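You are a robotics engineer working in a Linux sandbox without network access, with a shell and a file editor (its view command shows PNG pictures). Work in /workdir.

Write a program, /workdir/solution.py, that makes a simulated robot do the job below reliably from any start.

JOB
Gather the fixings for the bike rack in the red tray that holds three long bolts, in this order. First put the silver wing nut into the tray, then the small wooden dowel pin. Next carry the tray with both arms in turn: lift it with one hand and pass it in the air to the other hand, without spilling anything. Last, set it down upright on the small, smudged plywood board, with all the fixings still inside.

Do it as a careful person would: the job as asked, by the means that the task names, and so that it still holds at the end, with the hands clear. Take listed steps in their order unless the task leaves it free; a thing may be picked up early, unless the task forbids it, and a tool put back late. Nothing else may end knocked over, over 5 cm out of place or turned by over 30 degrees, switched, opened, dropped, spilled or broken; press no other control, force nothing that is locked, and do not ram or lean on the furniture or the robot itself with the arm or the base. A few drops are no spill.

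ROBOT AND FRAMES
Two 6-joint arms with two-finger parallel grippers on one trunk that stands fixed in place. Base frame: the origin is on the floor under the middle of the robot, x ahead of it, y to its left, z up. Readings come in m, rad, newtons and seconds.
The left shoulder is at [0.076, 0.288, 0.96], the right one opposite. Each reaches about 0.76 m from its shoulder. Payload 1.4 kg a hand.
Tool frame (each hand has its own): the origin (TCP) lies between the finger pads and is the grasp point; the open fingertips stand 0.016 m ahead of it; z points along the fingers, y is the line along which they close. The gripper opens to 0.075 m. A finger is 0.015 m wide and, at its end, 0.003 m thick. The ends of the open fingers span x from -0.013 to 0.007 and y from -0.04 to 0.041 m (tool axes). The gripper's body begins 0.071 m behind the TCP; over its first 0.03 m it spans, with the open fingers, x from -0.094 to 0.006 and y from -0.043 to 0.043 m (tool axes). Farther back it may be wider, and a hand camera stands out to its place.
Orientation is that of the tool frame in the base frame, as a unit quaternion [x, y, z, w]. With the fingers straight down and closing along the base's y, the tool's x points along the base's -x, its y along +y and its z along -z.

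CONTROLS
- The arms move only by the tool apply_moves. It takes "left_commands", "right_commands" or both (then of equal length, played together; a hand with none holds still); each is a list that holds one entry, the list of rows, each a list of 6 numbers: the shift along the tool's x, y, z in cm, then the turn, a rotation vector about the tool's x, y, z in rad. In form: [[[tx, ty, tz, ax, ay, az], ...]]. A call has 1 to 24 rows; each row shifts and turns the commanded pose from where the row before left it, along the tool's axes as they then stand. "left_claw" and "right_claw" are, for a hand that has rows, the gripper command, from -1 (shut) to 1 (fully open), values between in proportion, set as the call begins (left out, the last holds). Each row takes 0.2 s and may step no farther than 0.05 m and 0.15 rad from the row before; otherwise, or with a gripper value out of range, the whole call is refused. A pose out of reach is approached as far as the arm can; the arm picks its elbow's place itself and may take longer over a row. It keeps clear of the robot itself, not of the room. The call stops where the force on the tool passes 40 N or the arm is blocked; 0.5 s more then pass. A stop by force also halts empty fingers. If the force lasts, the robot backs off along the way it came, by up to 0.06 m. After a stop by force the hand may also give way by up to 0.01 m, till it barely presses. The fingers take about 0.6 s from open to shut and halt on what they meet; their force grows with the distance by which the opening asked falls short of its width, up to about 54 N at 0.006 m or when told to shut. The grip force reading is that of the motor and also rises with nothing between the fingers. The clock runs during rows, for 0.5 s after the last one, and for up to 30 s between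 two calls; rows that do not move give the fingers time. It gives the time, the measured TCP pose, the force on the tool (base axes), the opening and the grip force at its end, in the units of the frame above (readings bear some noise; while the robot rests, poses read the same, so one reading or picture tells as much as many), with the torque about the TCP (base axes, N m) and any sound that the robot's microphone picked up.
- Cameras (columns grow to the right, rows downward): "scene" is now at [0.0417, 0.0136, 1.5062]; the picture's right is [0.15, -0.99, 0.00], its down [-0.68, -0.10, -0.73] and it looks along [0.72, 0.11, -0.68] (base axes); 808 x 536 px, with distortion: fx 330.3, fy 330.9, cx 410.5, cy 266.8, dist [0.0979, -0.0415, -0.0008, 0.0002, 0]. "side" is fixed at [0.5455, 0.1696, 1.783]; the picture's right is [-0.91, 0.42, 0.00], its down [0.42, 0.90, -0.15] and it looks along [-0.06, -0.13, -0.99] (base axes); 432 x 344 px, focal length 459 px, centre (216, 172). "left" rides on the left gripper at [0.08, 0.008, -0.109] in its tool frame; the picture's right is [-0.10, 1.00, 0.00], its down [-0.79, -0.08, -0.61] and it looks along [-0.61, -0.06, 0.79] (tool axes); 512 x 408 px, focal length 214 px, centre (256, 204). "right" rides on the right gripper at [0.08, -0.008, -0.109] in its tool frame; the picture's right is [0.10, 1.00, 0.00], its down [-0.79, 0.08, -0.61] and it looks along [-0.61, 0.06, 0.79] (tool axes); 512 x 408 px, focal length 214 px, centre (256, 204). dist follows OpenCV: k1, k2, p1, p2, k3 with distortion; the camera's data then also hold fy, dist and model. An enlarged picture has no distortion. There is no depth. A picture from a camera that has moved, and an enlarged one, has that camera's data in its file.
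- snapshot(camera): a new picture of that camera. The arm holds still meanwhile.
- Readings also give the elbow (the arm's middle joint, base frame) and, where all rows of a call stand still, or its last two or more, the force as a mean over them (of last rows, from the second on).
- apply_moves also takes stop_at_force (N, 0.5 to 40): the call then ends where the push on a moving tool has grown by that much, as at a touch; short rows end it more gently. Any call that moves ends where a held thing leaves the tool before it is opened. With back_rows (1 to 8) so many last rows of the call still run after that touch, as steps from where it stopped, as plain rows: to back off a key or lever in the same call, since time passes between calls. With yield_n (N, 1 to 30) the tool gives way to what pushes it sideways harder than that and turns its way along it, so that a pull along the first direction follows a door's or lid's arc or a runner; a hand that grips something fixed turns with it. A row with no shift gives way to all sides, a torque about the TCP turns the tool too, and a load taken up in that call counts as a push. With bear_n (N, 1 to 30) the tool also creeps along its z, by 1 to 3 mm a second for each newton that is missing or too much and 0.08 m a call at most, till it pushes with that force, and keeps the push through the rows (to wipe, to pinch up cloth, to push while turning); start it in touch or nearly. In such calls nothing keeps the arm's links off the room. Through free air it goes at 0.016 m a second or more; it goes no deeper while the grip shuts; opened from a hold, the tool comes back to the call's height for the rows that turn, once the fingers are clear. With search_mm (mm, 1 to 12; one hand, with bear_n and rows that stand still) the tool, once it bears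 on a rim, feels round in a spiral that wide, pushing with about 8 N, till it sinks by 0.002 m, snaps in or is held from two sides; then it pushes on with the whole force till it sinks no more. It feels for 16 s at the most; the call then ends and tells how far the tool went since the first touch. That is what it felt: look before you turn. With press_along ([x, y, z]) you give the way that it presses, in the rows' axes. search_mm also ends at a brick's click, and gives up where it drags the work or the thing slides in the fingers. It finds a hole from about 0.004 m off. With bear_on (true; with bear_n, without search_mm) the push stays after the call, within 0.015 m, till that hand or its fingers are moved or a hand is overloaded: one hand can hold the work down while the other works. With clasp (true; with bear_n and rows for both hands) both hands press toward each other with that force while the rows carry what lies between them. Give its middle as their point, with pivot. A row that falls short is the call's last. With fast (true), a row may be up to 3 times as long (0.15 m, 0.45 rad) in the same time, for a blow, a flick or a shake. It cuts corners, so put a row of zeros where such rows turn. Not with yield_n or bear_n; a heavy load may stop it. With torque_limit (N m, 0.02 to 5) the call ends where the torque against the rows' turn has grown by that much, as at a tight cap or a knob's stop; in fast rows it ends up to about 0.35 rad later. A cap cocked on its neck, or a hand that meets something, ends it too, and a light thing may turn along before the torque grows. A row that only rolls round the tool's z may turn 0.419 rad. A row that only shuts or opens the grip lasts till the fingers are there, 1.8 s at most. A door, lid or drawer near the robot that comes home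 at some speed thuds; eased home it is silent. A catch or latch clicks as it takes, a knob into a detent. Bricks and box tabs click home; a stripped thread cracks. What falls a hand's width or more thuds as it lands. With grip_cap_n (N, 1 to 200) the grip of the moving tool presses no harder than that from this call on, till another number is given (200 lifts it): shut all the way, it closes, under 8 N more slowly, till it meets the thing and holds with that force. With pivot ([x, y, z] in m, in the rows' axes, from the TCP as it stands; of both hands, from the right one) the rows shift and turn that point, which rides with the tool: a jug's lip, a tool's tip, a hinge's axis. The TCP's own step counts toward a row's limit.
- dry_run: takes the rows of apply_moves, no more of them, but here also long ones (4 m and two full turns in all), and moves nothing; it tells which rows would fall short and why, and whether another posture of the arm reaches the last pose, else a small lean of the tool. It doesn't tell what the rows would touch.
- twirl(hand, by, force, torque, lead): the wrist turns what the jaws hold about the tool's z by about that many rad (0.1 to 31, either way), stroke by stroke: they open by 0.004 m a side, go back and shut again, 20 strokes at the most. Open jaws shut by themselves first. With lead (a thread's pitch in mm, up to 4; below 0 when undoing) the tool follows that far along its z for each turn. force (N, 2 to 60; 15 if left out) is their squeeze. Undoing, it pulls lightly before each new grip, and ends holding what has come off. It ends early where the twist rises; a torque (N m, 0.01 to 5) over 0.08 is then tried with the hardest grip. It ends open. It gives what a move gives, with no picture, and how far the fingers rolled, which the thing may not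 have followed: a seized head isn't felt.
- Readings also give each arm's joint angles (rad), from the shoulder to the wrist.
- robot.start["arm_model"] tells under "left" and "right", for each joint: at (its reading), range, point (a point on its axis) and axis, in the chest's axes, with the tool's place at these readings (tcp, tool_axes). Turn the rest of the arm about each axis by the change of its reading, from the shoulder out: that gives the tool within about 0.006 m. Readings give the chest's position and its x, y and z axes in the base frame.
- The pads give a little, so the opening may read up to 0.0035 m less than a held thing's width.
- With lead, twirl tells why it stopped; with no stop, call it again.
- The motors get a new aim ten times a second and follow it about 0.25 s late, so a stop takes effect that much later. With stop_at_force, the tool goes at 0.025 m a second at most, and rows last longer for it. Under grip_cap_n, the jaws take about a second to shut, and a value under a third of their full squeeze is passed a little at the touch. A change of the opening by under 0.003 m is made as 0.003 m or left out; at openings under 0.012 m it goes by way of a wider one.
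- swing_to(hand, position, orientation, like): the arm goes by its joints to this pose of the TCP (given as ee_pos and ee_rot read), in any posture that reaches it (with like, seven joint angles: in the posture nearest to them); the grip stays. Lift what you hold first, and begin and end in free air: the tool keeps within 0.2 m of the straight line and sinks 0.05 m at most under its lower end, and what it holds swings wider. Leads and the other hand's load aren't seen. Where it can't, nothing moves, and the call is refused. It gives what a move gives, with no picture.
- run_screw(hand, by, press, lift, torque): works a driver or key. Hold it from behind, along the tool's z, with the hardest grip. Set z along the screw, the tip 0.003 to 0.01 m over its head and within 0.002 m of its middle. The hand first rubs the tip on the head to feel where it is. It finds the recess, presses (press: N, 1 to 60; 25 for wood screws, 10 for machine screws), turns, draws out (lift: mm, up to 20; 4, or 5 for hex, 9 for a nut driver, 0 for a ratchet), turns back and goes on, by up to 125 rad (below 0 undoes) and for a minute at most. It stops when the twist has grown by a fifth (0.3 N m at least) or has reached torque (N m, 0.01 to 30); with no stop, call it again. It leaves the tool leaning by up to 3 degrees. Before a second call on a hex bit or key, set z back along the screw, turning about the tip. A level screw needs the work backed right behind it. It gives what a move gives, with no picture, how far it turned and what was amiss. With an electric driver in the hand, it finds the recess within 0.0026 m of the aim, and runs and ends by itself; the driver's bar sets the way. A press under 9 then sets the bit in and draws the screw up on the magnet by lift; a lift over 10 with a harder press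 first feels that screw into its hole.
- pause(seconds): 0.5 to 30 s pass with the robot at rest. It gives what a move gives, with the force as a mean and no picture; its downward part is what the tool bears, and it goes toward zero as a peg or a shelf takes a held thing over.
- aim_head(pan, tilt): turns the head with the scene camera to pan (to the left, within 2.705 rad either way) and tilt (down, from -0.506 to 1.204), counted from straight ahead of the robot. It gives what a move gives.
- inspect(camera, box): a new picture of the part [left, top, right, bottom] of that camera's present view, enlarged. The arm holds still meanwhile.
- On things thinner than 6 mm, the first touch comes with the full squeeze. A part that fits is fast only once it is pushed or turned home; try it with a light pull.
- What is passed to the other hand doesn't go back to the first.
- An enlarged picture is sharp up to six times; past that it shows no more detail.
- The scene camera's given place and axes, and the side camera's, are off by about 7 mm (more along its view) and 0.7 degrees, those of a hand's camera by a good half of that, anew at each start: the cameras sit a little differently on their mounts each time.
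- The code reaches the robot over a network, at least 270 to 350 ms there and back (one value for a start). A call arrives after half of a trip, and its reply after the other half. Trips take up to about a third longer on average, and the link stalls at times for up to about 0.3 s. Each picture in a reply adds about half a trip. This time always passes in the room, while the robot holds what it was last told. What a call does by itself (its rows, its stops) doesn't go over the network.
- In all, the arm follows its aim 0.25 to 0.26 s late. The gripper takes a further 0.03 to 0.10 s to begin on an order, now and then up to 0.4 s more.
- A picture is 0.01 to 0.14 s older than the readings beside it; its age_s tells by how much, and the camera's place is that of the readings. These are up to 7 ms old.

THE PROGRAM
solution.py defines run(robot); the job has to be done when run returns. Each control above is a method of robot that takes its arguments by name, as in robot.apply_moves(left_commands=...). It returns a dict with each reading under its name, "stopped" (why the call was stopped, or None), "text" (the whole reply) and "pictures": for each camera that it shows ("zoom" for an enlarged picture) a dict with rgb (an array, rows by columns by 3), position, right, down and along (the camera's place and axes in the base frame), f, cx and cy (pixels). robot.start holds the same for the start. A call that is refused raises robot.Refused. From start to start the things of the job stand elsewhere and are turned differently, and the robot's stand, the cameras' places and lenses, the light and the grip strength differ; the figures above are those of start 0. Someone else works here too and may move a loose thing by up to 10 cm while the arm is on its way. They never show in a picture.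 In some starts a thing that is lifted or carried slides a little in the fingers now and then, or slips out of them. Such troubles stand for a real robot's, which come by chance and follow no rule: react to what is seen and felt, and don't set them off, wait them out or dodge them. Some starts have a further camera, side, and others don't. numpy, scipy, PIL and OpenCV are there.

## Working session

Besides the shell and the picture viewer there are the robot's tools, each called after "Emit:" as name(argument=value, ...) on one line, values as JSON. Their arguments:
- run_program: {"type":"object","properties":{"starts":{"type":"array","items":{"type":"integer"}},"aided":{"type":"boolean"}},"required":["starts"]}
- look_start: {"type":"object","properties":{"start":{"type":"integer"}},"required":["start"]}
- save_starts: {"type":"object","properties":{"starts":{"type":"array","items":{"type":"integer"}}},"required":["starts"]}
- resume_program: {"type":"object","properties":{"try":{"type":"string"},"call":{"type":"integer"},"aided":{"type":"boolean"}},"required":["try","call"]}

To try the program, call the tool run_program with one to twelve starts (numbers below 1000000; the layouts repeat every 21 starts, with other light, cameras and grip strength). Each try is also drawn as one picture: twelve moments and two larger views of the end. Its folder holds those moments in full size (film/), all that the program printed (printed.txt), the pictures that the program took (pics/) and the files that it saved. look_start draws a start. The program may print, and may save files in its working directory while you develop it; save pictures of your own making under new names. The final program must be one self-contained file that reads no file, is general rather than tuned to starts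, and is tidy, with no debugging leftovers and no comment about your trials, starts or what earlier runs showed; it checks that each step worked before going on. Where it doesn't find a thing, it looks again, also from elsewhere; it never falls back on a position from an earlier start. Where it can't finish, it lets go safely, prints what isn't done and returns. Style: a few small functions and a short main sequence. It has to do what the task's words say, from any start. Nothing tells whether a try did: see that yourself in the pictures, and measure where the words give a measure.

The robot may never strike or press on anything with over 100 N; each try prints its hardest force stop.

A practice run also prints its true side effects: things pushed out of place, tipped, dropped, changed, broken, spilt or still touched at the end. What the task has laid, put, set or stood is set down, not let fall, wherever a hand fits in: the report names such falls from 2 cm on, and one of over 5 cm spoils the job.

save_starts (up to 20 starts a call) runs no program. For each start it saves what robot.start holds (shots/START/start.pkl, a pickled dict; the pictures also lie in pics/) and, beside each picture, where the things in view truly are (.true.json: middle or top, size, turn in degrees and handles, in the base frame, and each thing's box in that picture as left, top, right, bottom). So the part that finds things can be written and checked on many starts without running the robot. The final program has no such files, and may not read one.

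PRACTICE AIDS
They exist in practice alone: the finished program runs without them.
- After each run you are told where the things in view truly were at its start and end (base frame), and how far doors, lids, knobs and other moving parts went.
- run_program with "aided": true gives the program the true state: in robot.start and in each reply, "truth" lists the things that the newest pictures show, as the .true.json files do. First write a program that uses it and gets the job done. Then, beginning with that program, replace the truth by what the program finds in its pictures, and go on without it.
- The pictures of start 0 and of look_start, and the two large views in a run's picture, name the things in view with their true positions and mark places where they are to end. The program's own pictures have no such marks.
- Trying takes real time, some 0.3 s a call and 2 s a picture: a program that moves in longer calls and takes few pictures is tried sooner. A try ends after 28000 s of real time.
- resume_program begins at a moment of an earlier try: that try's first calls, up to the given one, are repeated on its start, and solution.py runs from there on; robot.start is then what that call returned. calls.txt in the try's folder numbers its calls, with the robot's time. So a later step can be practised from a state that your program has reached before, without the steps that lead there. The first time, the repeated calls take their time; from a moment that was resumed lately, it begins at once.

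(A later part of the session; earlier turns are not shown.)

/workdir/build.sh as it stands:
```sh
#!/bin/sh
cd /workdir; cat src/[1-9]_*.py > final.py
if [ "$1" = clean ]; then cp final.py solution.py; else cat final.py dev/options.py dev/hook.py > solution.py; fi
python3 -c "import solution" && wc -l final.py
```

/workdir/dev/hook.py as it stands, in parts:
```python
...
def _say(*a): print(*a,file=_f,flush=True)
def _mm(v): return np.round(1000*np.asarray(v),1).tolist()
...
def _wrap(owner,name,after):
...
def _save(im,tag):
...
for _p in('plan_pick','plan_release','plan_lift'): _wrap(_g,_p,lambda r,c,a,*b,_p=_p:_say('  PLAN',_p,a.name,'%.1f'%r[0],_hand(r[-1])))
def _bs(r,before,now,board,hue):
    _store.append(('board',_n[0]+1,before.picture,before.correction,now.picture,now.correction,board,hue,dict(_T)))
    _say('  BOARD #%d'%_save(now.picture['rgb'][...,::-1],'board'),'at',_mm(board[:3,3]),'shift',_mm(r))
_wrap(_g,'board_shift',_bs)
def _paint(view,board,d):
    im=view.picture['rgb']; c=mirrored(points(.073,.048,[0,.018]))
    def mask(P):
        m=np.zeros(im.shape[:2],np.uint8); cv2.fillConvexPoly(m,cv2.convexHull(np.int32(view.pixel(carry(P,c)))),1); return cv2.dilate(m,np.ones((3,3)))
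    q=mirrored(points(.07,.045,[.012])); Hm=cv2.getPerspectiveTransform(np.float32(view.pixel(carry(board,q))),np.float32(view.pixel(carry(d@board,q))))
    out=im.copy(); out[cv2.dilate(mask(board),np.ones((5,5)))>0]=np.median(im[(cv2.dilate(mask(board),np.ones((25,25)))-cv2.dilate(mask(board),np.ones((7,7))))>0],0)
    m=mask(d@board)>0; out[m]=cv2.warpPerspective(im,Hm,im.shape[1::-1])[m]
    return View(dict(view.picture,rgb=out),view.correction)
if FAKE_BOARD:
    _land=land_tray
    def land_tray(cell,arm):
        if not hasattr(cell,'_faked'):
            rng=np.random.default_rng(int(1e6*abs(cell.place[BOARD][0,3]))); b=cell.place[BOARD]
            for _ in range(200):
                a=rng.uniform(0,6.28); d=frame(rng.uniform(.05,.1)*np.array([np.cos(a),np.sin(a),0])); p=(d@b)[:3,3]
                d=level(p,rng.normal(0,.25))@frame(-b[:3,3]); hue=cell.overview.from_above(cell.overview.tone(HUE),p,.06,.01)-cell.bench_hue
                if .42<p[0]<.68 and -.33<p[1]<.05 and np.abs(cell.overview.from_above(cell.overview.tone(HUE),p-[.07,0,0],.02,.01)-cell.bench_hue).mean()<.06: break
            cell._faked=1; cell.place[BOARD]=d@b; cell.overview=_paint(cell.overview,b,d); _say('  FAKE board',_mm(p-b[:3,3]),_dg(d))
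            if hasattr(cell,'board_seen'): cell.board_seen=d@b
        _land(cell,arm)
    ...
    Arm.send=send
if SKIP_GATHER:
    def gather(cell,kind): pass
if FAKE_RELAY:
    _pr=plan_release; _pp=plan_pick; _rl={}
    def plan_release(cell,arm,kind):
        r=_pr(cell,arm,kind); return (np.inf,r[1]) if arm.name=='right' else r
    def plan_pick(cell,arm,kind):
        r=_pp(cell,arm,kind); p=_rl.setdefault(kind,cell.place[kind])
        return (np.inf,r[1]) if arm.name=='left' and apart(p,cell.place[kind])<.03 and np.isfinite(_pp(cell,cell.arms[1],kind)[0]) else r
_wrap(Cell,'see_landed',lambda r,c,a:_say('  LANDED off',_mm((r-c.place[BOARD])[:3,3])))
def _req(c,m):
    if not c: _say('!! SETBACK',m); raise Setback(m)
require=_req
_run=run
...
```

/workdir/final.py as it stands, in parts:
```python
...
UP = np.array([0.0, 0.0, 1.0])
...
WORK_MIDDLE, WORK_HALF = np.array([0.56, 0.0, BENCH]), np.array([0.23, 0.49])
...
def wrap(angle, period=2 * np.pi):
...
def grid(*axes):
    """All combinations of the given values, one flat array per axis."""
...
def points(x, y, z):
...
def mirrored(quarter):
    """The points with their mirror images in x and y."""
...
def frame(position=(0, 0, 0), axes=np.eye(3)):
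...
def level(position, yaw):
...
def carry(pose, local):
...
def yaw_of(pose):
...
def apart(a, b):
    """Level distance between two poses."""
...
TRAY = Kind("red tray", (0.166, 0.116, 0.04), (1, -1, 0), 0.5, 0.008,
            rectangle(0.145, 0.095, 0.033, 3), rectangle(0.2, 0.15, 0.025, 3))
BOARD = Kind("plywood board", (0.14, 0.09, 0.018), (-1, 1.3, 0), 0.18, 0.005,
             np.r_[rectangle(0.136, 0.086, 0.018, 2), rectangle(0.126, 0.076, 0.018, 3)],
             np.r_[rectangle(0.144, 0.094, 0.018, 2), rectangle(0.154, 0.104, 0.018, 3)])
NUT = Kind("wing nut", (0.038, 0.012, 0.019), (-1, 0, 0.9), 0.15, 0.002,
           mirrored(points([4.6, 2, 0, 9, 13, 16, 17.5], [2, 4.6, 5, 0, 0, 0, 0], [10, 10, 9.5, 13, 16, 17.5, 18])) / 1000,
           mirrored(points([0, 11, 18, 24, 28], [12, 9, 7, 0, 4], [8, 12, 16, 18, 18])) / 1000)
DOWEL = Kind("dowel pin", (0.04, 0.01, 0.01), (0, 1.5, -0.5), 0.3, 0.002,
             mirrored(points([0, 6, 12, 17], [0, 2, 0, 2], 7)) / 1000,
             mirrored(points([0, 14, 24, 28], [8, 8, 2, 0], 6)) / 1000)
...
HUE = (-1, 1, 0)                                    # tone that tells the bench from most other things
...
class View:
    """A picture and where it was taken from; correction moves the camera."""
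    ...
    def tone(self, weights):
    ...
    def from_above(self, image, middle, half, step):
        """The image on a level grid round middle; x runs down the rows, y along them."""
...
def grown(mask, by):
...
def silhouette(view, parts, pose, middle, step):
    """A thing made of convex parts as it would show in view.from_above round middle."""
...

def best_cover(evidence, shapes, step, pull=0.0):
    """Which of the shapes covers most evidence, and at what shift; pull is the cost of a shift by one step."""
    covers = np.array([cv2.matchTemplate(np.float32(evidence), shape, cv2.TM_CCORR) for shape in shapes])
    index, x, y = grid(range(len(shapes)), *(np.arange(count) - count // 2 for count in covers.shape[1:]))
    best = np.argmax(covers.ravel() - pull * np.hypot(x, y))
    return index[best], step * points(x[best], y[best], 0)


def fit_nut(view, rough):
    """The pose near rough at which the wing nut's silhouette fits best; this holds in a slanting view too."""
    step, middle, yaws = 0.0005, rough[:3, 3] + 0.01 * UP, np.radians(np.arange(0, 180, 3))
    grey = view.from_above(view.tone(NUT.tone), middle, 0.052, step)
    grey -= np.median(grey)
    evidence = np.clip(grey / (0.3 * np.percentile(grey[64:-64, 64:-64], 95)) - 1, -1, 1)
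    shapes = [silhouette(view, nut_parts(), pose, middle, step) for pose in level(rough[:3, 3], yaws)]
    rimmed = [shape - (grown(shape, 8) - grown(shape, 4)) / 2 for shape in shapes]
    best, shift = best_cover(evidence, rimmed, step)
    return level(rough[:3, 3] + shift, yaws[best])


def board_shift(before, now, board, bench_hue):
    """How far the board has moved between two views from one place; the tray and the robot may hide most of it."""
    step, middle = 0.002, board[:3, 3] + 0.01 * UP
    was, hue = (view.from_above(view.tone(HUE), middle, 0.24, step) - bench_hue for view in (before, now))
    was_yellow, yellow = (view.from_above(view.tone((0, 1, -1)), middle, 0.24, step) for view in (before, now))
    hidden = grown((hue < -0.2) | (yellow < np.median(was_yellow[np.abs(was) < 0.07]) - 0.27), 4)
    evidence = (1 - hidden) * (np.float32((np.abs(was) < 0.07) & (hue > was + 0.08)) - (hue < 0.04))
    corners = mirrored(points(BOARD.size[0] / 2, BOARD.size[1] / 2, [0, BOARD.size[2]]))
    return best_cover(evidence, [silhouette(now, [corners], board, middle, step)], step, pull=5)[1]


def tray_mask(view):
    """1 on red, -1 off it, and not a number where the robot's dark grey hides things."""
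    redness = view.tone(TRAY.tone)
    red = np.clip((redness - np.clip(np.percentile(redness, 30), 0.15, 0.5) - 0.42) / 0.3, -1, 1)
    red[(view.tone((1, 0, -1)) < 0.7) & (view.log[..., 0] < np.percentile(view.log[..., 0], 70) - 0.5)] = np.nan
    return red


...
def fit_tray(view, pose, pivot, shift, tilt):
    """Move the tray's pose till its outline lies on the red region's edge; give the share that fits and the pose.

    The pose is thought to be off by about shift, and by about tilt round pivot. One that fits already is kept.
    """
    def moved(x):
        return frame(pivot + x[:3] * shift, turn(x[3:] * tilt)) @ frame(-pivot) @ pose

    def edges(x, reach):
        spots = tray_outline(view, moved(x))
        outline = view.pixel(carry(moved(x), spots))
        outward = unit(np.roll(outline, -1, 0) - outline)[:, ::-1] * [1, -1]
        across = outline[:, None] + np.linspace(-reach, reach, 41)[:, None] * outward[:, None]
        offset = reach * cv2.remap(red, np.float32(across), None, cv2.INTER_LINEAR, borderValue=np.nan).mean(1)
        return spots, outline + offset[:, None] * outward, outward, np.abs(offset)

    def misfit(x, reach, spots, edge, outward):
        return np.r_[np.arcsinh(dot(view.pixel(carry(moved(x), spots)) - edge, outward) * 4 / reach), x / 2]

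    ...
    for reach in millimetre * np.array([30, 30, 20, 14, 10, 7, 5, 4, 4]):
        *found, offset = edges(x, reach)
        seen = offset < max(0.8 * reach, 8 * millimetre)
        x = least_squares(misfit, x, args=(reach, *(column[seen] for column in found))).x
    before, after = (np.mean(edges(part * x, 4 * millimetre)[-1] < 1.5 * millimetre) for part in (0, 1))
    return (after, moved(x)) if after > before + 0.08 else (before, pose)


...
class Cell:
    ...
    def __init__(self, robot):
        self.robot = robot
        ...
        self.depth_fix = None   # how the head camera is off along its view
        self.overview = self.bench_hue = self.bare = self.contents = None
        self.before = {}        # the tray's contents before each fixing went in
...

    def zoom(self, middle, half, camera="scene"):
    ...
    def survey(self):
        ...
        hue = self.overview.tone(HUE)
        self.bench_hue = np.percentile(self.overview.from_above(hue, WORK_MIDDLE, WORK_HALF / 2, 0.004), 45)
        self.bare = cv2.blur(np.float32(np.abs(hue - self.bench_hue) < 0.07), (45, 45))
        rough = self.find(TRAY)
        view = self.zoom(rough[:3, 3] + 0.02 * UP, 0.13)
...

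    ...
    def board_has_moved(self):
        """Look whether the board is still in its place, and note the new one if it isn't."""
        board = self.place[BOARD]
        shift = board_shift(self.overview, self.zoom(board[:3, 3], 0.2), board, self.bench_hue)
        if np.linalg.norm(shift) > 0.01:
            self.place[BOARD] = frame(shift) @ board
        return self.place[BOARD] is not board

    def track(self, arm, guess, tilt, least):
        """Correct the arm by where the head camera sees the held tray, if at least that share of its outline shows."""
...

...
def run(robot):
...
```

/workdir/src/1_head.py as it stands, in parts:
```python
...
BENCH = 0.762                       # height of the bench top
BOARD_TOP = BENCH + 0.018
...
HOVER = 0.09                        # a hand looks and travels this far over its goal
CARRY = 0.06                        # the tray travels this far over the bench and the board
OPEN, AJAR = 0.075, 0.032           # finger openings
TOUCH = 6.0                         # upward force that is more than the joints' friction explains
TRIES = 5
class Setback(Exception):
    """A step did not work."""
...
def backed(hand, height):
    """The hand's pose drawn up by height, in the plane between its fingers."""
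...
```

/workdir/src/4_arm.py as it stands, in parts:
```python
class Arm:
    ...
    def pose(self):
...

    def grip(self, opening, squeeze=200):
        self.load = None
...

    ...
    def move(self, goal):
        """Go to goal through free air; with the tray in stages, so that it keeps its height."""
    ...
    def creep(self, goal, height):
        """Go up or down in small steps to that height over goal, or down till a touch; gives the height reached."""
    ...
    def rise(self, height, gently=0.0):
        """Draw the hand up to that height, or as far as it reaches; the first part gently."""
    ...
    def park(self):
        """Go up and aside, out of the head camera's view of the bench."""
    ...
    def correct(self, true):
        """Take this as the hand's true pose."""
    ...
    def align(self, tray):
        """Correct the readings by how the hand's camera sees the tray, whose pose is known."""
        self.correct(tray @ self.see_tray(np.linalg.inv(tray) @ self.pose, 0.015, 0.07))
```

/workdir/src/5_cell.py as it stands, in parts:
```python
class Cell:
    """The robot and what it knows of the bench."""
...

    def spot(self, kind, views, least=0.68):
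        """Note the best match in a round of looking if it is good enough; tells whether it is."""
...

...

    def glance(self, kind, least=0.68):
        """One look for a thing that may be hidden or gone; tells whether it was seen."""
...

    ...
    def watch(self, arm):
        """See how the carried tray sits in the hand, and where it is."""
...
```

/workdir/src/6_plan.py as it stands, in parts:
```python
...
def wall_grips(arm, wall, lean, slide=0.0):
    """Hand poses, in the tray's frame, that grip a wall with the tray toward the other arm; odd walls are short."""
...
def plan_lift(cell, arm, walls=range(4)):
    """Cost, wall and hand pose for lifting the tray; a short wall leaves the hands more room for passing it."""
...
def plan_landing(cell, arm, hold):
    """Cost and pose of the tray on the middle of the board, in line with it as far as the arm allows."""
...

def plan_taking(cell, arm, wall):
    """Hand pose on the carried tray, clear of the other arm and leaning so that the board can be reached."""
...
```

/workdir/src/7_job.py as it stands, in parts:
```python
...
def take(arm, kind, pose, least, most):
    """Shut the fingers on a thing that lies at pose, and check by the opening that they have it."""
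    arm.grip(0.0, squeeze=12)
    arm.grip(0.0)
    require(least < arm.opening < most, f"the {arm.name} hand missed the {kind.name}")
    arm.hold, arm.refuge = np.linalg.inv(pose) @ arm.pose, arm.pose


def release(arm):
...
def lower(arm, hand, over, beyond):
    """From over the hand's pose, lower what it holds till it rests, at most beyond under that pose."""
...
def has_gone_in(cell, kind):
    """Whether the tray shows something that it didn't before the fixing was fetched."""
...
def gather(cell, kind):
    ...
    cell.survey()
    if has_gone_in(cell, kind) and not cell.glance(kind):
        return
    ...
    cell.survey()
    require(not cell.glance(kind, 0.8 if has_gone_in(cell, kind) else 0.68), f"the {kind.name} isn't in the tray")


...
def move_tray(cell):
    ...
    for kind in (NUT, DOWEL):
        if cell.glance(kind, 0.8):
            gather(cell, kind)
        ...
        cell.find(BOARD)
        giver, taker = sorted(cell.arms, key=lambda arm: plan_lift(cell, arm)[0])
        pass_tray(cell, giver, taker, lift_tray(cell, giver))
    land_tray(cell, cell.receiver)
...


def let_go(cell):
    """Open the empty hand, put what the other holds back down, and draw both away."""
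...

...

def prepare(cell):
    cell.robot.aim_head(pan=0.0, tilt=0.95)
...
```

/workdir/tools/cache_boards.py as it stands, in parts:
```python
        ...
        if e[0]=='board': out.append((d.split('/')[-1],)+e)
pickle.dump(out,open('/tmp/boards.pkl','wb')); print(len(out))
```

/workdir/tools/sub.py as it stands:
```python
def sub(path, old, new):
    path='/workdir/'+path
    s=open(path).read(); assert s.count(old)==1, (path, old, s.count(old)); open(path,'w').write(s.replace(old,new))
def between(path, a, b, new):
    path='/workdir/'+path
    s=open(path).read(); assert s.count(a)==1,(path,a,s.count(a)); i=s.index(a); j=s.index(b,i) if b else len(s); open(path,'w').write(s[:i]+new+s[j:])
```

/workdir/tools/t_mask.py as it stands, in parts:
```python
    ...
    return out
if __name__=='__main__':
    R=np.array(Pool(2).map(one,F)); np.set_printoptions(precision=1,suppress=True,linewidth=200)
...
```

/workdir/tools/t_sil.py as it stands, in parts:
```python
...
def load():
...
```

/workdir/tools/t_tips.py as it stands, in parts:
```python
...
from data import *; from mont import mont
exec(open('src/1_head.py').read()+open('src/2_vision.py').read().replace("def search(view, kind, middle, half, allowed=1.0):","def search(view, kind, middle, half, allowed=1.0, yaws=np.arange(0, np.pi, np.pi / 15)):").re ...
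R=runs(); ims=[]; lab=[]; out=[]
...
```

View /tmp/m.png

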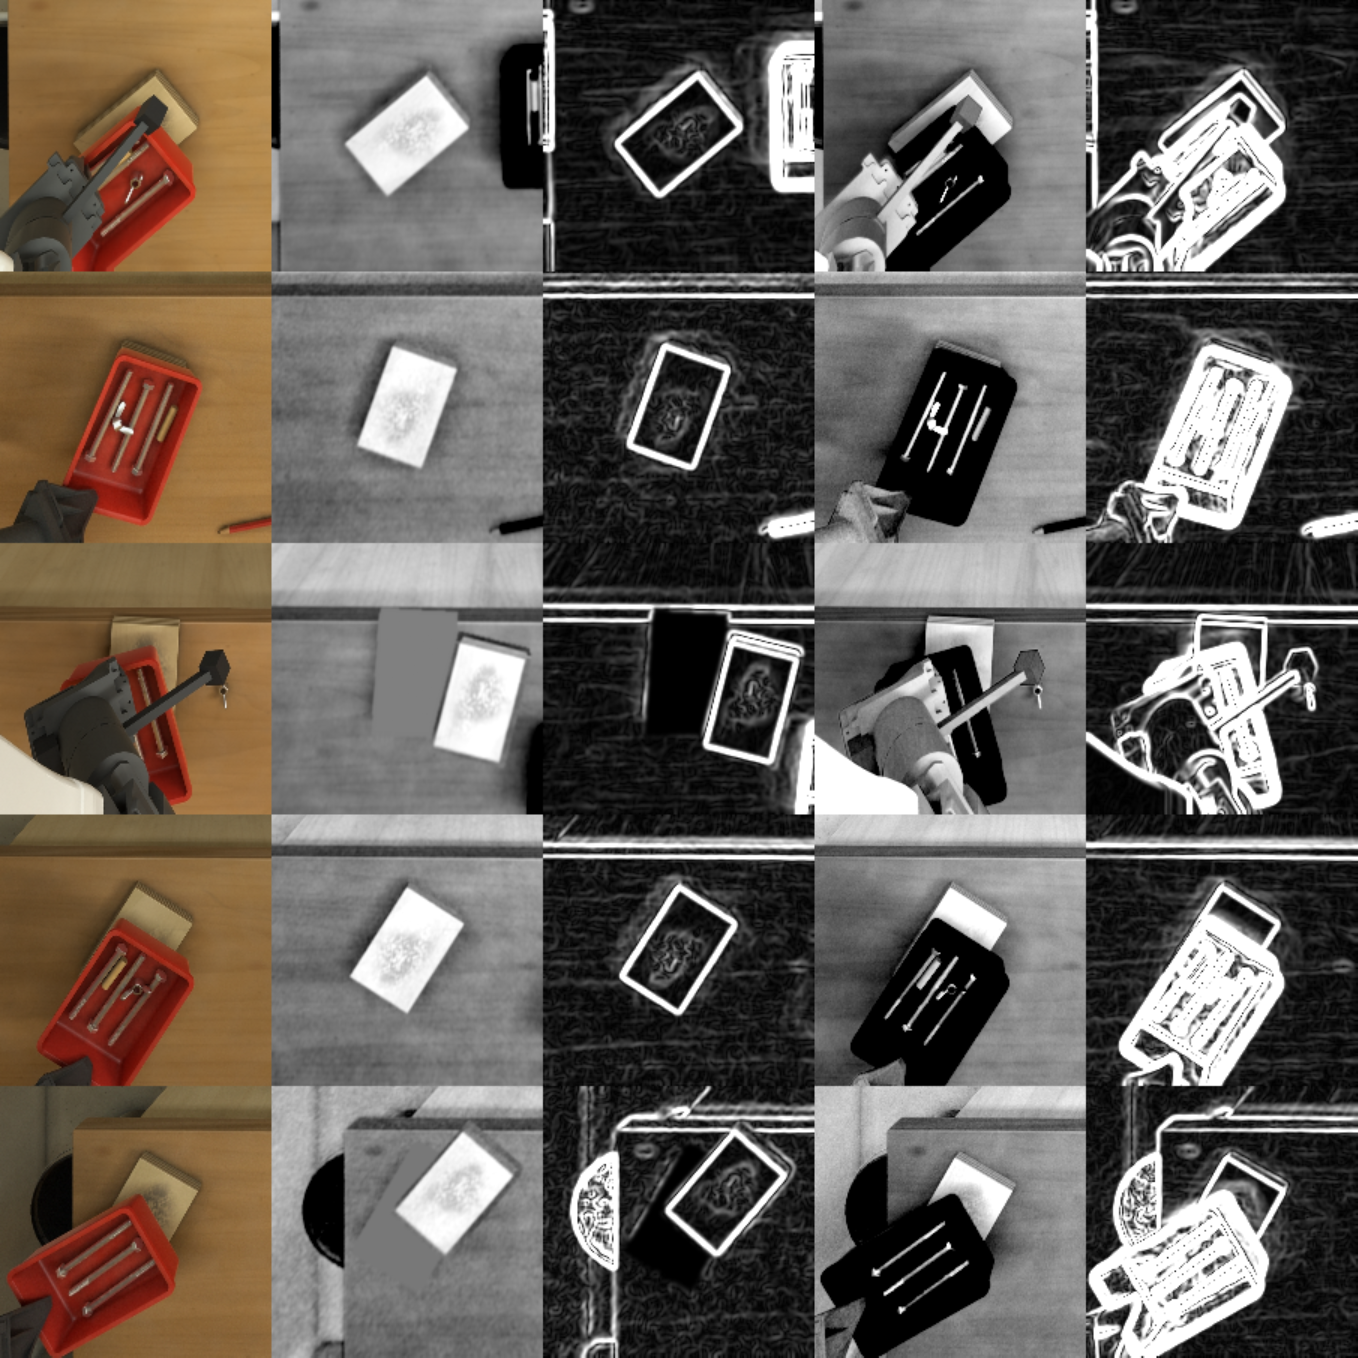

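```bash
cd /workdir; cat > /tmp/e.py <<'E'
from sub import *
V='src/2_vision.py'
between(V,"def best_cover(","def fit_nut(",'''def best_cover(evidence, shapes, step, pull=0.0):
    """Which of the shapes covers most evidence, and at what shift; pull draws toward the middle shape, unshifted."""
    covers = np.array([cv2.matchTemplate(np.float32(evidence), np.float32(shape), cv2.TM_CCORR) for shape in shapes])
    index, x, y = grid(*(np.arange(count) - count // 2 for count in covers.shape))
    best = np.argmax(covers.ravel() - pull * np.linalg.norm([index, x, y], axis=0))
    return index[best] + len(shapes) // 2, step * points(x[best], y[best], 0)


''')
between(V,"def board_shift(","def tray_mask(",'''def edges(image, strong):
    """Slopes of an image along its two axes and their size, which is 1 where they are strong."""
    slope = np.dstack(np.gradient(cv2.GaussianBlur(image, (0, 0), 1)))
    size = np.linalg.norm(slope, axis=2, keepdims=True)
    return np.dstack([slope, size]) / np.maximum(size, strong)


def follow_board(before, now, board):
    """The board's pose by what now shows of its edges; the tray and the robot may hide most of them.

    Before is an earlier view from the same place, which tells the bench's colour and the edges of other things.
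    """
    step, middle = 0.002, board[:3, 3] + BOARD.size[2] * UP
    yaws = yaw_of(board) + np.radians(np.arange(-45, 46, 3))
    top = mirrored([np.multiply(BOARD.size, [0.5, 0.5, 1])])
    shapes = [silhouette(now, [top], pose, middle, step) for pose in level(board[:3, 3], yaws)]
    was, seen = (view.from_above(view.log, middle, 0.25, step) for view in (before, now))
    colour = seen - np.median(before.from_above(before.log, WORK_MIDDLE, WORK_HALF / 2, 0.01), (0, 1))
    hidden = (colour @ HUE < -0.25) | (colour @ (0, 1, -1) < -0.27) | (colour[..., 0] < -1.1)
    others = (edges(was @ BOARD.tone, 0.02)[..., 2] > 0.7) & (grown(np.pad(shapes[len(yaws) // 2], 61), 9) == 0)
    evidence = edges(seen @ BOARD.tone, 0.02) * [1, 1, 0] - [0, 0, 0.3]
    evidence[np.maximum(grown(hidden, 3), grown(others, 1)) > 0] = 0
    best, shift = best_cover(evidence, [edges(shape, 1.0) for shape in shapes], step, pull=0.12)
    return level(board[:3, 3] + shift, yaws[best])


''')
sub(V,"    def edges(x, reach):","    def border(x, reach):")
sub(V,"*found, offset = edges(x, reach)","*found, offset = border(x, reach)")
sub(V,"np.mean(edges(part * x,","np.mean(border(part * x,")
sub(V,'''    red[(view.tone((1, 0, -1)) < 0.7) & (view.log[..., 0] < np.percentile(view.log[..., 0], 70) - 0.5)] = np.nan
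''','''    shade = np.percentile(view.log[..., 0], 70) - view.log[..., 0]
    red[(shade > np.where(view.tone((1, 0, -1)) < 0.7, 0.5, 1.1)) & (red < 0.3)] = np.nan
''')
C='src/5_cell.py'
between(C,"        board = self.place[BOARD]\n        shift","    def track(",'''        board = self.place[BOARD]
        seen = follow_board(self.overview, self.zoom(board[:3, 3], 0.2), board)
        if apart(seen, board) > 0.01:
            self.place[BOARD] = seen
        return self.place[BOARD] is seen

''')
sub(C,'''        self.bench_hue = np.percentile(self.overview.from_above(hue, WORK_MIDDLE, WORK_HALF / 2, 0.004), 45)
        self.bare = cv2.blur(np.float32(np.abs(hue - self.bench_hue) < 0.07), (45, 45))
''','''        hue -= np.percentile(self.overview.from_above(hue, WORK_MIDDLE, WORK_HALF / 2, 0.004), 45)
        self.bare = cv2.blur(np.float32(np.abs(hue) < 0.07), (45, 45))
''')
sub(C,"self.overview = self.bench_hue = self.bare","self.overview = self.bare")
H='dev/hook.py'
between(H,"def _bs(","def _paint(",'''def _bs(r,before,now,board):
    _store.append(('board',_n[0]+1,before.picture,before.correction,now.picture,now.correction,board,0,dict(_T)))
    _say('  BOARD #%d'%_save(now.picture['rgb'][...,::-1],'board'),'at',_mm(board[:3,3]),'shift',_mm((r-board)[:3,3]),'turn %.0f'%np.degrees(wrap(yaw_of(r)-yaw_of(board))))
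_wrap(_g,'follow_board',_bs)
''')
sub(H,"; hue=cell.overview.from_above(cell.overview.tone(HUE),p,.06,.01)-cell.bench_hue","; bh=np.median(cell.overview.from_above(cell.overview.tone(HUE),WORK_MIDDLE,WORK_HALF/2,.01))")
sub(H,"-cell.bench_hue).mean()","-bh).mean()")
E
cd tools; PYTHONPATH=. python3 /tmp/e.py; cd ..; ./build.sh
cat > tools/t_board.py <<'E'
import sys,pickle; sys.path.insert(0,'/workdir')
import final; from final import *
from multiprocessing import Pool
cv2.setNumThreads(1)
src=open('/workdir/dev/hook.py').read(); exec(src[src.index('def _paint'):src.index('if FAKE_BOARD')])
F=pickle.load(open('/tmp/boards.pkl','rb'))
def true_pose(e):
    """Board in the program's frame: found in an unpainted overview, or from the last estimate of a faked run."""
    es=[x for x in F if x[0]==e[0]]
    return es[-1][7] if e[0].startswith('019') else es[0][7]
def one(i):
    e=F[i]; before,now=View(e[3],e[4]),View(e[5],e[6]); T=true_pose(e)
    out=[1000*apart(follow_board(before,now,e[7]),T),1000*apart(e[7],T)]
    if not e[0].startswith('019') and apart(e[7],T)<.003 and e[3] is not None:
        rng=np.random.default_rng(i); a=rng.uniform(0,6.28); p=T[:3,3]+rng.uniform(.04,.1)*np.array([np.cos(a),np.sin(a),0])
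        d=level(p,rng.normal(0,.25))@frame(-T[:3,3]); out+=[1000*apart(follow_board(_paint(before,T,d),now,d@T),T),1000*apart(d@T,T)]
    return out
if __name__=='__main__':
    R=Pool(2).map(one,range(len(F))); last=None
    for e,r in zip(F,R):
        if e[0]!=last: print('\n',e[0][:3]+e[0][9:],end=': '); last=e[0]
        print('%.0f'%r[0]+('<%.0f'%r[1] if r[1]>3 else '')+('(%.0f<%.0f)'%tuple(r[2:]) if r[2:] else ''),end=' ')
E
time python3 tools/t_board.py
```

```text
998 final.py

 01726: 94(94<56) 94<96 91<96 88<96 90<96 
 01728: 97(80<88) 98<96 97<96 105<96 103<96 
 01735: 76(77<52) 76<79 76<79 66<79 66<79 
 01738: 57(61<89) 68<71 68<82 68<82 58<82 58<82 
 01739: 87(86<76) 85<87 85<87 80<87 85<87 
 01740: 52(54<54) 39<41 54<53 62<69 62<69 52<69 52<69 
 01742: 74(73<74) 74<77 72<77 74<77 73<77 
 01743: 98(73<55) 100<100 100<110 100<110 100<110 102<110 102<110 100<110 102<110 100<110 
 01923: 6<103 11 14 14 14 
 01924: 10<57 10<15 10 9 11 11 
 01926: 12<68 12<11 14<11 16<11 12<11 10 12 16 14 
 01933: 3<85 3 3 9 7 
 01935: 11<58 12 12 19 19 
 01939: 9<74 10 8 18 18 
 01940: 3<97 4 4 16 10 
 01951: 156<65 8<19 6 8 8 8 8 8 16 
 02021: 0(1<66) 0(1<91) 4(6<74) 7(8<76) 0(2<62) 4(2<75) 9(9<53) 9(9<82) 
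 02022: 0(0<99) 2(2<42) 2(1<69) 2(2<78) 8(8<90) 2(3<71) 2(2<50) 9(8<91) 9(9<49) 
 02025: 0(1<49) 2(1<76) 0(7<93) 7(8<49) 10(9<96) 10(9<84) 
 02027: 6(8<43) 8(8<58) 0(51<51) 0(1<43) 0(1<87) 0(1<70) 10(13<97) 8(13<53) 
 02028: 0(1<68) 0(2<54) 0(1<45) 7(7<76) 7(7<88) 
 02029: 0(1<71) 2(2<70) 2(3<57) 0(30<44) 0(44<57) 
 02031: 2(2<87) 2(1<75) 2(3<77) 0<36 3<80 2(2<99) 2(1<44) 0<39 2<87 2(1<87) 2(2<73) 0<39 2<83 0<131 2(1<56) 2(2<73) 0<44 2<94 
 02032: 0(1<40) 2(2<92) 4(3<87) 4(3<75) 2(1<75) 4(6<83) 4(54<54) 0(27<42) 
real	2m16.864s
user	4m6.783s
sys	0m16.202s
```

```bash
cd /workdir; cat > /tmp/t.py <<'E'
import sys,pickle; sys.path.insert(0,'/workdir')
import final; from final import *
F=pickle.load(open('/tmp/boards.pkl','rb'))
bc=final.best_cover; keep={}
def spy(ev,*a,**k): keep['ev']=ev; return bc(ev,*a,**k)
final.best_cover=spy
rows=[]
for d,n in (('019_start51',0),('019_start23',0),('020_start25',4)):
    e=[e for e in F if e[0]==d][n]
    before,now,board=View(e[3],e[4]),View(e[5],e[6]),e[7]
    r=follow_board(before,now,board); mid=board[:3,3]+.018*UP
    ims=[v.from_above(v.picture['rgb'],mid,.25,.002)[...,::-1].copy() for v in (before,now)]+[np.uint8(np.clip(128+127*keep['ev'],0,255))]
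    for im in ims:
        for P,c in ((board,(255,0,0)),(r,(0,255,0))):
            q=(carry(P,mirrored([[.07,.045,0]]))-mid)[:,1::-1]/.002+125; cv2.polylines(im,[cv2.convexHull(np.int32(q))],True,c,1)
    rows.append(np.hstack(ims))
cv2.imwrite('/tmp/m.png',cv2.resize(np.vstack(rows),None,fx=1.5,fy=1.5))
E
python3 /tmp/t.py
```

```text
(no output)
```

View /tmp/m.png

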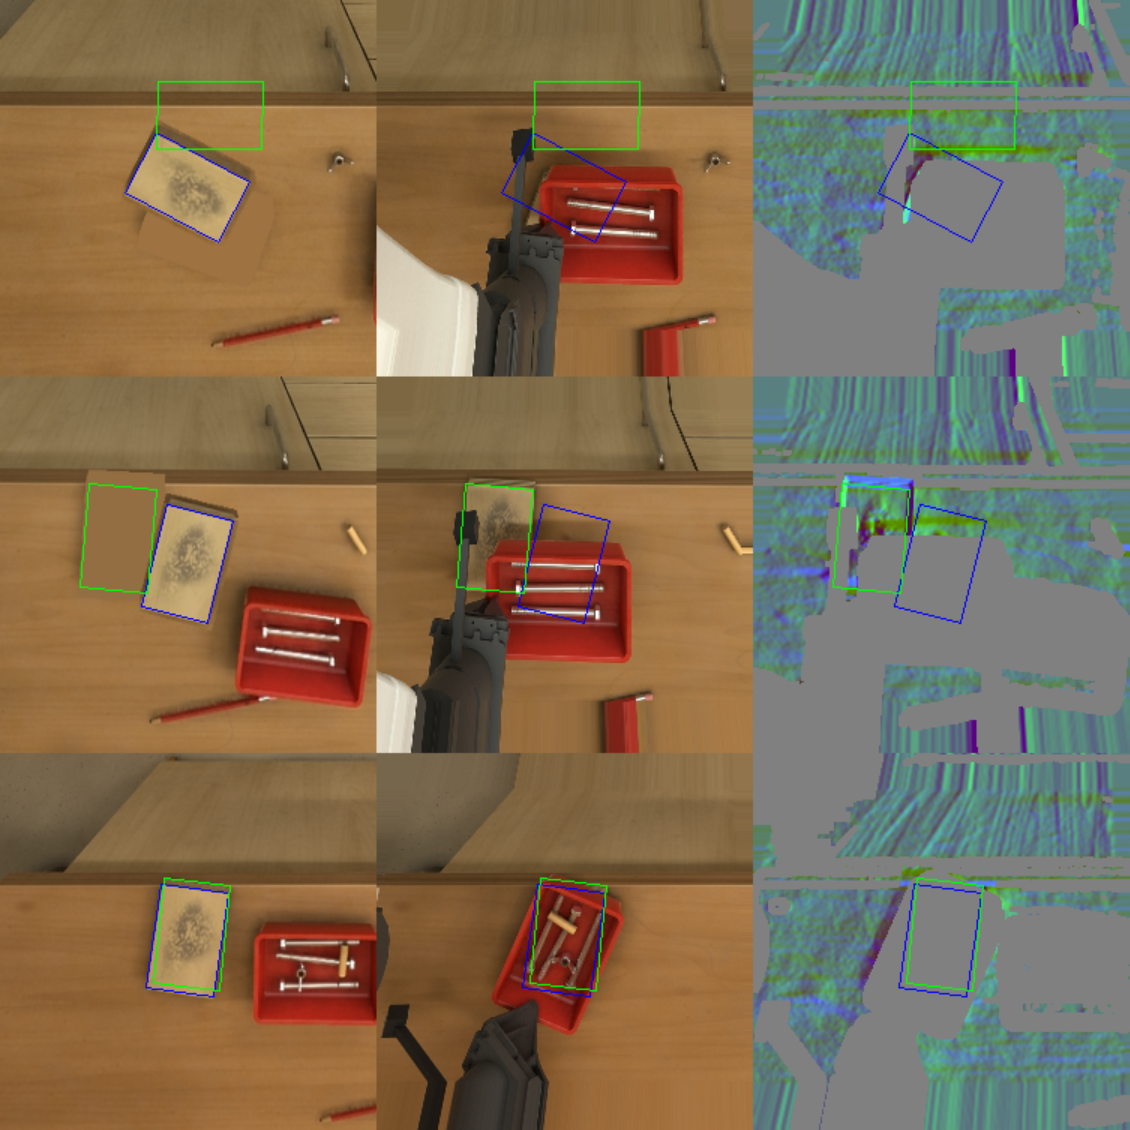

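```bash
cd /workdir; cat > /tmp/e.py <<'E'
from sub import *
V='src/2_vision.py'
between(V,"def edges(","def follow_board(",'''def slopes(image):
    """An image's slopes along its two axes, and their size."""
    slope = np.dstack(np.gradient(cv2.GaussianBlur(np.float32(image), (0, 0), 1)))
    return np.dstack([slope, np.linalg.norm(slope, axis=2)])


''')
between(V,"    others = (edges","    return level(board[:3, 3] + shift",'''    others = (slopes(was @ BOARD.tone)[..., 2] > 0.016) & (grown(np.pad(shapes[len(yaws) // 2], 61), 9) == 0)
    slope = slopes(seen @ BOARD.tone)
    evidence = slope * slope[..., 2:] / np.maximum(slope[..., 2:], 0.03) ** 2
    evidence[..., 2] = -0.25
    evidence[np.maximum(grown(hidden, 3), grown(others, 1)) > 0] = 0
    best, shift = best_cover(evidence, [slopes(shape) for shape in shapes], step, pull=0.12)
''')
C='src/5_cell.py'
sub(C,"self.zoom(board[:3, 3], 0.2), board)\n        if apart(seen, board) > 0.01:","self.zoom(board[:3, 3], 0.22), board)\n        if apart(seen, board) > 0.014:")
E
cd tools; PYTHONPATH=. python3 /tmp/e.py; cd ..; ./build.sh; sed -i "s#^F=pickle.load(open('/tmp/boards.pkl','rb'))#F=[e for e in pickle.load(open('/tmp/boards.pkl','rb')) if e[0]>'018']#" tools/t_board.py; time python3 tools/t_board.py
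```

```text
999 final.py

 01923: 6<103 13 14 14 14 
 01924: 10<57 10<15 9 9 11 11 
 01926: 12<68 10<11 12<11 16<11 12<11 10 10 16 14 
 01933: 0<85 3 3 9 7 
 01935: 11<58 12 12 21 21 
 01939: 9<74 8 8 12 12 
 01940: 3<97 4 4 16 10 
 01951: 18<65 8<19 6 6 8 6 6 8 8 
 02021: 0(1<76) 2(2<90) 0(1<58) 7(8<74) 2(2<83) 2(3<71) 9(9<92) 9(8<41) 
 02022: 0(1<68) 1(2<93) 1(1<90) 2(1<42) 9(9<86) 2(2<85) 2(1<100) 9(9<71) 9(8<71) 
 02025: 0(0<82) 2(1<48) 7(7<91) 7(8<72) 10(87<83) 10(100<72) 
 02027: 8(10<40) 6(7<58) 0(53<71) 2(2<49) 0(1<99) 0(1<73) 11(83<95) 7(12<44) 
 02028: 0(1<41) 0(1<53) 0(1<91) 6(6<43) 6(5<94) 
 02029: 0(1<68) 2(1<51) 2(2<87) 0(27<82) 0(3<86) 
 02031: 0(2<81) 0(2<95) 2(2<45) 0<36 3<80 0(2<95) 0(2<84) 0<39 2<87 0(1<74) 2(2<76) 0<39 2<83 0<131 0(2<82) 2(0<99) 0<44 2<94 
 02032: 0(2<78) 2(1<90) 4(4<71) 4(4<50) 2(3<91) 4(4<49) 0(35<49) 0(17<76) 
real	1m42.225s
user	3m0.419s
sys	0m9.815s
```

```bash
cd /workdir; cat > /tmp/e.py <<'E'
from sub import *
J='src/7_job.py'
sub(J,'''    arm.grip(0.0, squeeze=12)
    arm.grip(0.0)
''','''    arm.grip(0.0, squeeze=FIRM if kind is TRAY else GENTLE)
''')
sub('src/1_head.py',"TOUCH = 6.0 ","GENTLE, FIRM = 20, 200              # limits on the fingers' squeeze\nFAIR, SURE = 0.68, 0.8              # how well a thing has to match its pattern\nTOUCH = 6.0 ")
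A='src/4_arm.py'
sub(A,"def grip(self, opening, squeeze=200)","def grip(self, opening, squeeze=FIRM)")
sub(A,"self.pose, 0.015, 0.07))","self.pose, 0.01, 0.02))")
C='src/5_cell.py'
sub(C,"def spot(self, kind, views, least=0.68)","def spot(self, kind, views, least=FAIR)")
sub(C,"def glance(self, kind, least=0.68)","def glance(self, kind, least=FAIR)")
sub(J,"    if has_gone_in(cell, kind) and not cell.glance(kind):","    if has_gone_in(cell, kind) and not cell.glance(kind, SURE):")
sub(J,"0.8 if has_gone_in(cell, kind) else 0.68","SURE if has_gone_in(cell, kind) else FAIR")
sub(J,"if cell.glance(kind, 0.8):","if cell.glance(kind, SURE):")
sub(J,'''        giver, taker = sorted(cell.arms, key=lambda arm: plan_lift(cell, arm)[0])
''','''        giver, taker = min(cell.arms, cell.arms[::-1], key=lambda pair: relay_cost(cell, *pair))
''')
sub('src/6_plan.py','''def plan_taking(''','''def relay_cost(cell, giver, taker):
    """Cost of lifting the tray with one arm and setting it down with the other."""
    return plan_lift(cell, giver)[0] + min(plan_landing(cell, taker, wall_grips(taker, 1, 0.7))[0] / 10, 100)


def plan_taking(''')
between(J,"def let_go(","def prepare(",'''def put_back(arm):
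    if arm.load:
        arm.rise(arm.refuge[2, 3] + CARRY)
        arm.move(backed(arm.refuge, CARRY))
        arm.creep(arm.refuge, -0.04)
        release(arm)


def withdraw(arm):
    if not arm.load:
        arm.correct(arm.reading)
        arm.grip(max(arm.opening, AJAR))
        if arm.pose[2, 3] < BENCH + 1.5 * HOVER:
            arm.rise(arm.pose[2, 3] + 0.05, gently=0.03)
        arm.park()


def let_go(cell):
    """Draw the empty hand away, put what the other holds back down, and draw that away too."""
    for arm in sorted(cell.arms, key=lambda arm: arm.load is not None):
        attempt(cell, put_back, arm)
        attempt(cell, withdraw, arm)


def attempt(cell, action, *arguments):
    """Do something, and tell whether it worked."""
    try:
        action(*arguments)
        return True
    except (Setback, cell.robot.Refused) as setback:
        print("Setback:", setback)
        return False


def succeeds(cell, step, *things):
    for _ in range(TRIES):
        if attempt(cell, step, cell, *things):
            return True
        let_go(cell)
    return False


''')
H='dev/hook.py'
sub(H,"if SKIP_GATHER:\n    def gather(cell,kind): pass\n",'''if SKIP_GATHER:
    def gather(cell,kind): pass
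    _gl=Cell.glance; Cell.glance=lambda c,k,*a: False if k in(NUT,DOWEL) else _gl(c,k,*a)
if FAKE_TILT:
    _land2=land_tray
    def land_tray(cell,arm):
        if hasattr(cell,'_tilted'): return _land2(cell,arm)
        cell._tilted=1; b=cell.place[BOARD]; rng=np.random.default_rng(int(1e6*abs(b[0,3])))
        d=b[:3,1]*np.sign(b[1,1]+b[0,1])*rng.uniform(.052,.085); cell.place[BOARD]=frame(d)@b
        arm.rise(BOARD_TOP + CARRY + 0.015 + arm.hold[2, 3], gently=0.012); cell.watch(arm)
        hand=plan_landing(cell,arm,arm.hold)[1]@arm.hold; arm.move(backed(hand,CARRY)); lower(arm,hand,.04,.04); release(arm); cell.place[BOARD]=b
        _say('  FAKE tilt',_mm(d)); raise Setback('fake tilt')
''')
E
cd tools; PYTHONPATH=. python3 /tmp/e.py; cd ..; cat > dev/options.py <<'E'


DEV_HELD=False; FAKE_BOARD=False; FAKE_SLIP={}; SKIP_GATHER=True; FAKE_RELAY=False; FAKE_TILT=True
E
./build.sh
```

```text
1019 final.py
```

Emit:
run_program(starts=[21,22,27,31], aided=true)

```text
start 21: the program ran to its end; ended at 281 s after 202 calls; force stops 0; side effects: none; picture: runs/021_start21/film.png
truly, at the start (base frame, m): wing nut middle [0.604, 0.082, 0.772], turned 129.0 degrees; bolt tray middle [0.587, 0.252, 0.782], turned -117.0 degrees; dowel pin middle [0.549, 0.029, 0.767], turned 102.0 degrees; rough plywood blank middle [0.628, -0.113, 0.771], turned -136.0 degrees; long bolt middle [0.561, 0.262, 0.773], turned -117.0 degrees; long bolt middle [0.588, 0.254, 0.773], turned 63.0 degrees; long bolt middle [0.611, 0.237, 0.773], turned -117.0 degrees
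truly, at the end (base frame, m): wing nut middle [0.604, 0.082, 0.772], turned 129.0 degrees; bolt tray middle [0.577, -0.055, 0.793], turned -136.0 degrees; dowel pin middle [0.549, 0.029, 0.767], turned 102.0 degrees; rough plywood blank middle [0.628, -0.113, 0.771], turned -136.0 degrees
truly, parts that move: bench cupboard door turns from 0 (shut) to 105 (open) degrees: 0 at the start, 0 to 0 on the way, 0 at the end
Setback: fake tilt
Setback: the tray isn't where it was
Setback: the tray isn't where it was
Setback: the tray isn't where it was
Setback: the tray isn't where it was
Not done: tray passed over and set on the board

start 22: the program ran to its end; ended at 246 s after 194 calls; force stops 0; side effects: none; picture: runs/021_start22/film.png
truly, at the start (base frame, m): wing nut middle [0.535, -0.02, 0.772], turned 59.0 degrees; bolt tray middle [0.56, 0.191, 0.782], turned 67.0 degrees; dowel pin middle [0.423, 0.243, 0.767], turned 57.0 degrees; rough plywood blank middle [0.594, -0.179, 0.771], turned -136.0 degrees; long bolt middle [0.535, 0.204, 0.773], turned 67.0 degrees; long bolt middle [0.559, 0.189, 0.773], turned -113.0 degrees; long bolt middle [0.587, 0.182, 0.773], turned 67.0 degrees
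truly, at the end (base frame, m): wing nut middle [0.535, -0.02, 0.772], turned 59.0 degrees; bolt tray middle [0.601, -0.181, 0.8], turned 43.0 degrees; dowel pin middle [0.423, 0.243, 0.767], turned 57.0 degrees; rough plywood blank middle [0.594, -0.179, 0.771], turned -136.0 degrees; plywood strip middle [0.665, 0.583, 0.784], turned -90.0 degrees; plywood strip middle [0.665, 0.584, 0.769], turned -90.0 degrees
truly, parts that move: bench cupboard door turns from 0 (shut) to 105 (open) degrees: 0 at the start, 0 to 0 on the way, 0 at the end
Setback: fake tilt
Done.

start 27: the program ran to its end; ended at 314 s after 248 calls; force stops 0; side effects: none; picture: runs/021_start27/film.png
truly, at the start (base frame, m): wing nut middle [0.533, 0.016, 0.772], turned 109.0 degrees; bolt tray middle [0.581, 0.208, 0.782], turned 50.0 degrees; dowel pin middle [0.457, 0.164, 0.767], turned -132.0 degrees; rough plywood blank middle [0.568, -0.145, 0.771], turned 160.0 degrees; long bolt middle [0.561, 0.228, 0.773], turned 50.0 degrees; long bolt middle [0.579, 0.206, 0.773], turned -130.0 degrees; long bolt middle [0.604, 0.192, 0.773], turned 50.0 degrees
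truly, at the end (base frame, m): wing nut middle [0.533, 0.016, 0.772], turned 109.0 degrees; bolt tray middle [0.554, -0.143, 0.8], turned 139.0 degrees; dowel pin middle [0.457, 0.164, 0.767], turned -132.0 degrees; rough plywood blank middle [0.567, -0.145, 0.771], turned 160.0 degrees
truly, parts that move: bench cupboard door turns from 0 (shut) to 105 (open) degrees: 0 at the start, 0 to 0 on the way, 0 at the end
Setback: fake tilt
Setback: the red tray slipped out of the right hand
Done.

start 31: the program ran to its end; ended at 180 s after 144 calls; force stops 0; side effects: none; picture: runs/021_start31/film.png
truly, at the start (base frame, m): wing nut middle [0.46, -0.036, 0.772], turned -16.0 degrees; bolt tray middle [0.562, 0.147, 0.782], turned 0.0 degrees; dowel pin middle [0.439, 0.25, 0.767], turned 74.0 degrees; rough plywood blank middle [0.574, -0.201, 0.771], turned -51.0 degrees; long bolt middle [0.565, 0.175, 0.773], turned 0.0 degrees; long bolt middle [0.56, 0.147, 0.773], turned 180.0 degrees; long bolt middle [0.564, 0.119, 0.773], turned 0.0 degrees; pencil middle [0.68, 0.15, 0.766], turned -78.0 degrees
truly, at the end (base frame, m): wing nut middle [0.46, -0.036, 0.772], turned -16.0 degrees; bolt tray middle [0.64, -0.156, 0.793], turned -52.0 degrees; dowel pin middle [0.439, 0.25, 0.767], turned 74.0 degrees; rough plywood blank middle [0.574, -0.201, 0.771], turned -51.0 degrees
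Setback: fake tilt
Setback: the tray is out of reach
Setback: the tray is out of reach
Setback: the tray is out of reach
Setback: the tray is out of reach
Not done: tray passed over and set on the board
```

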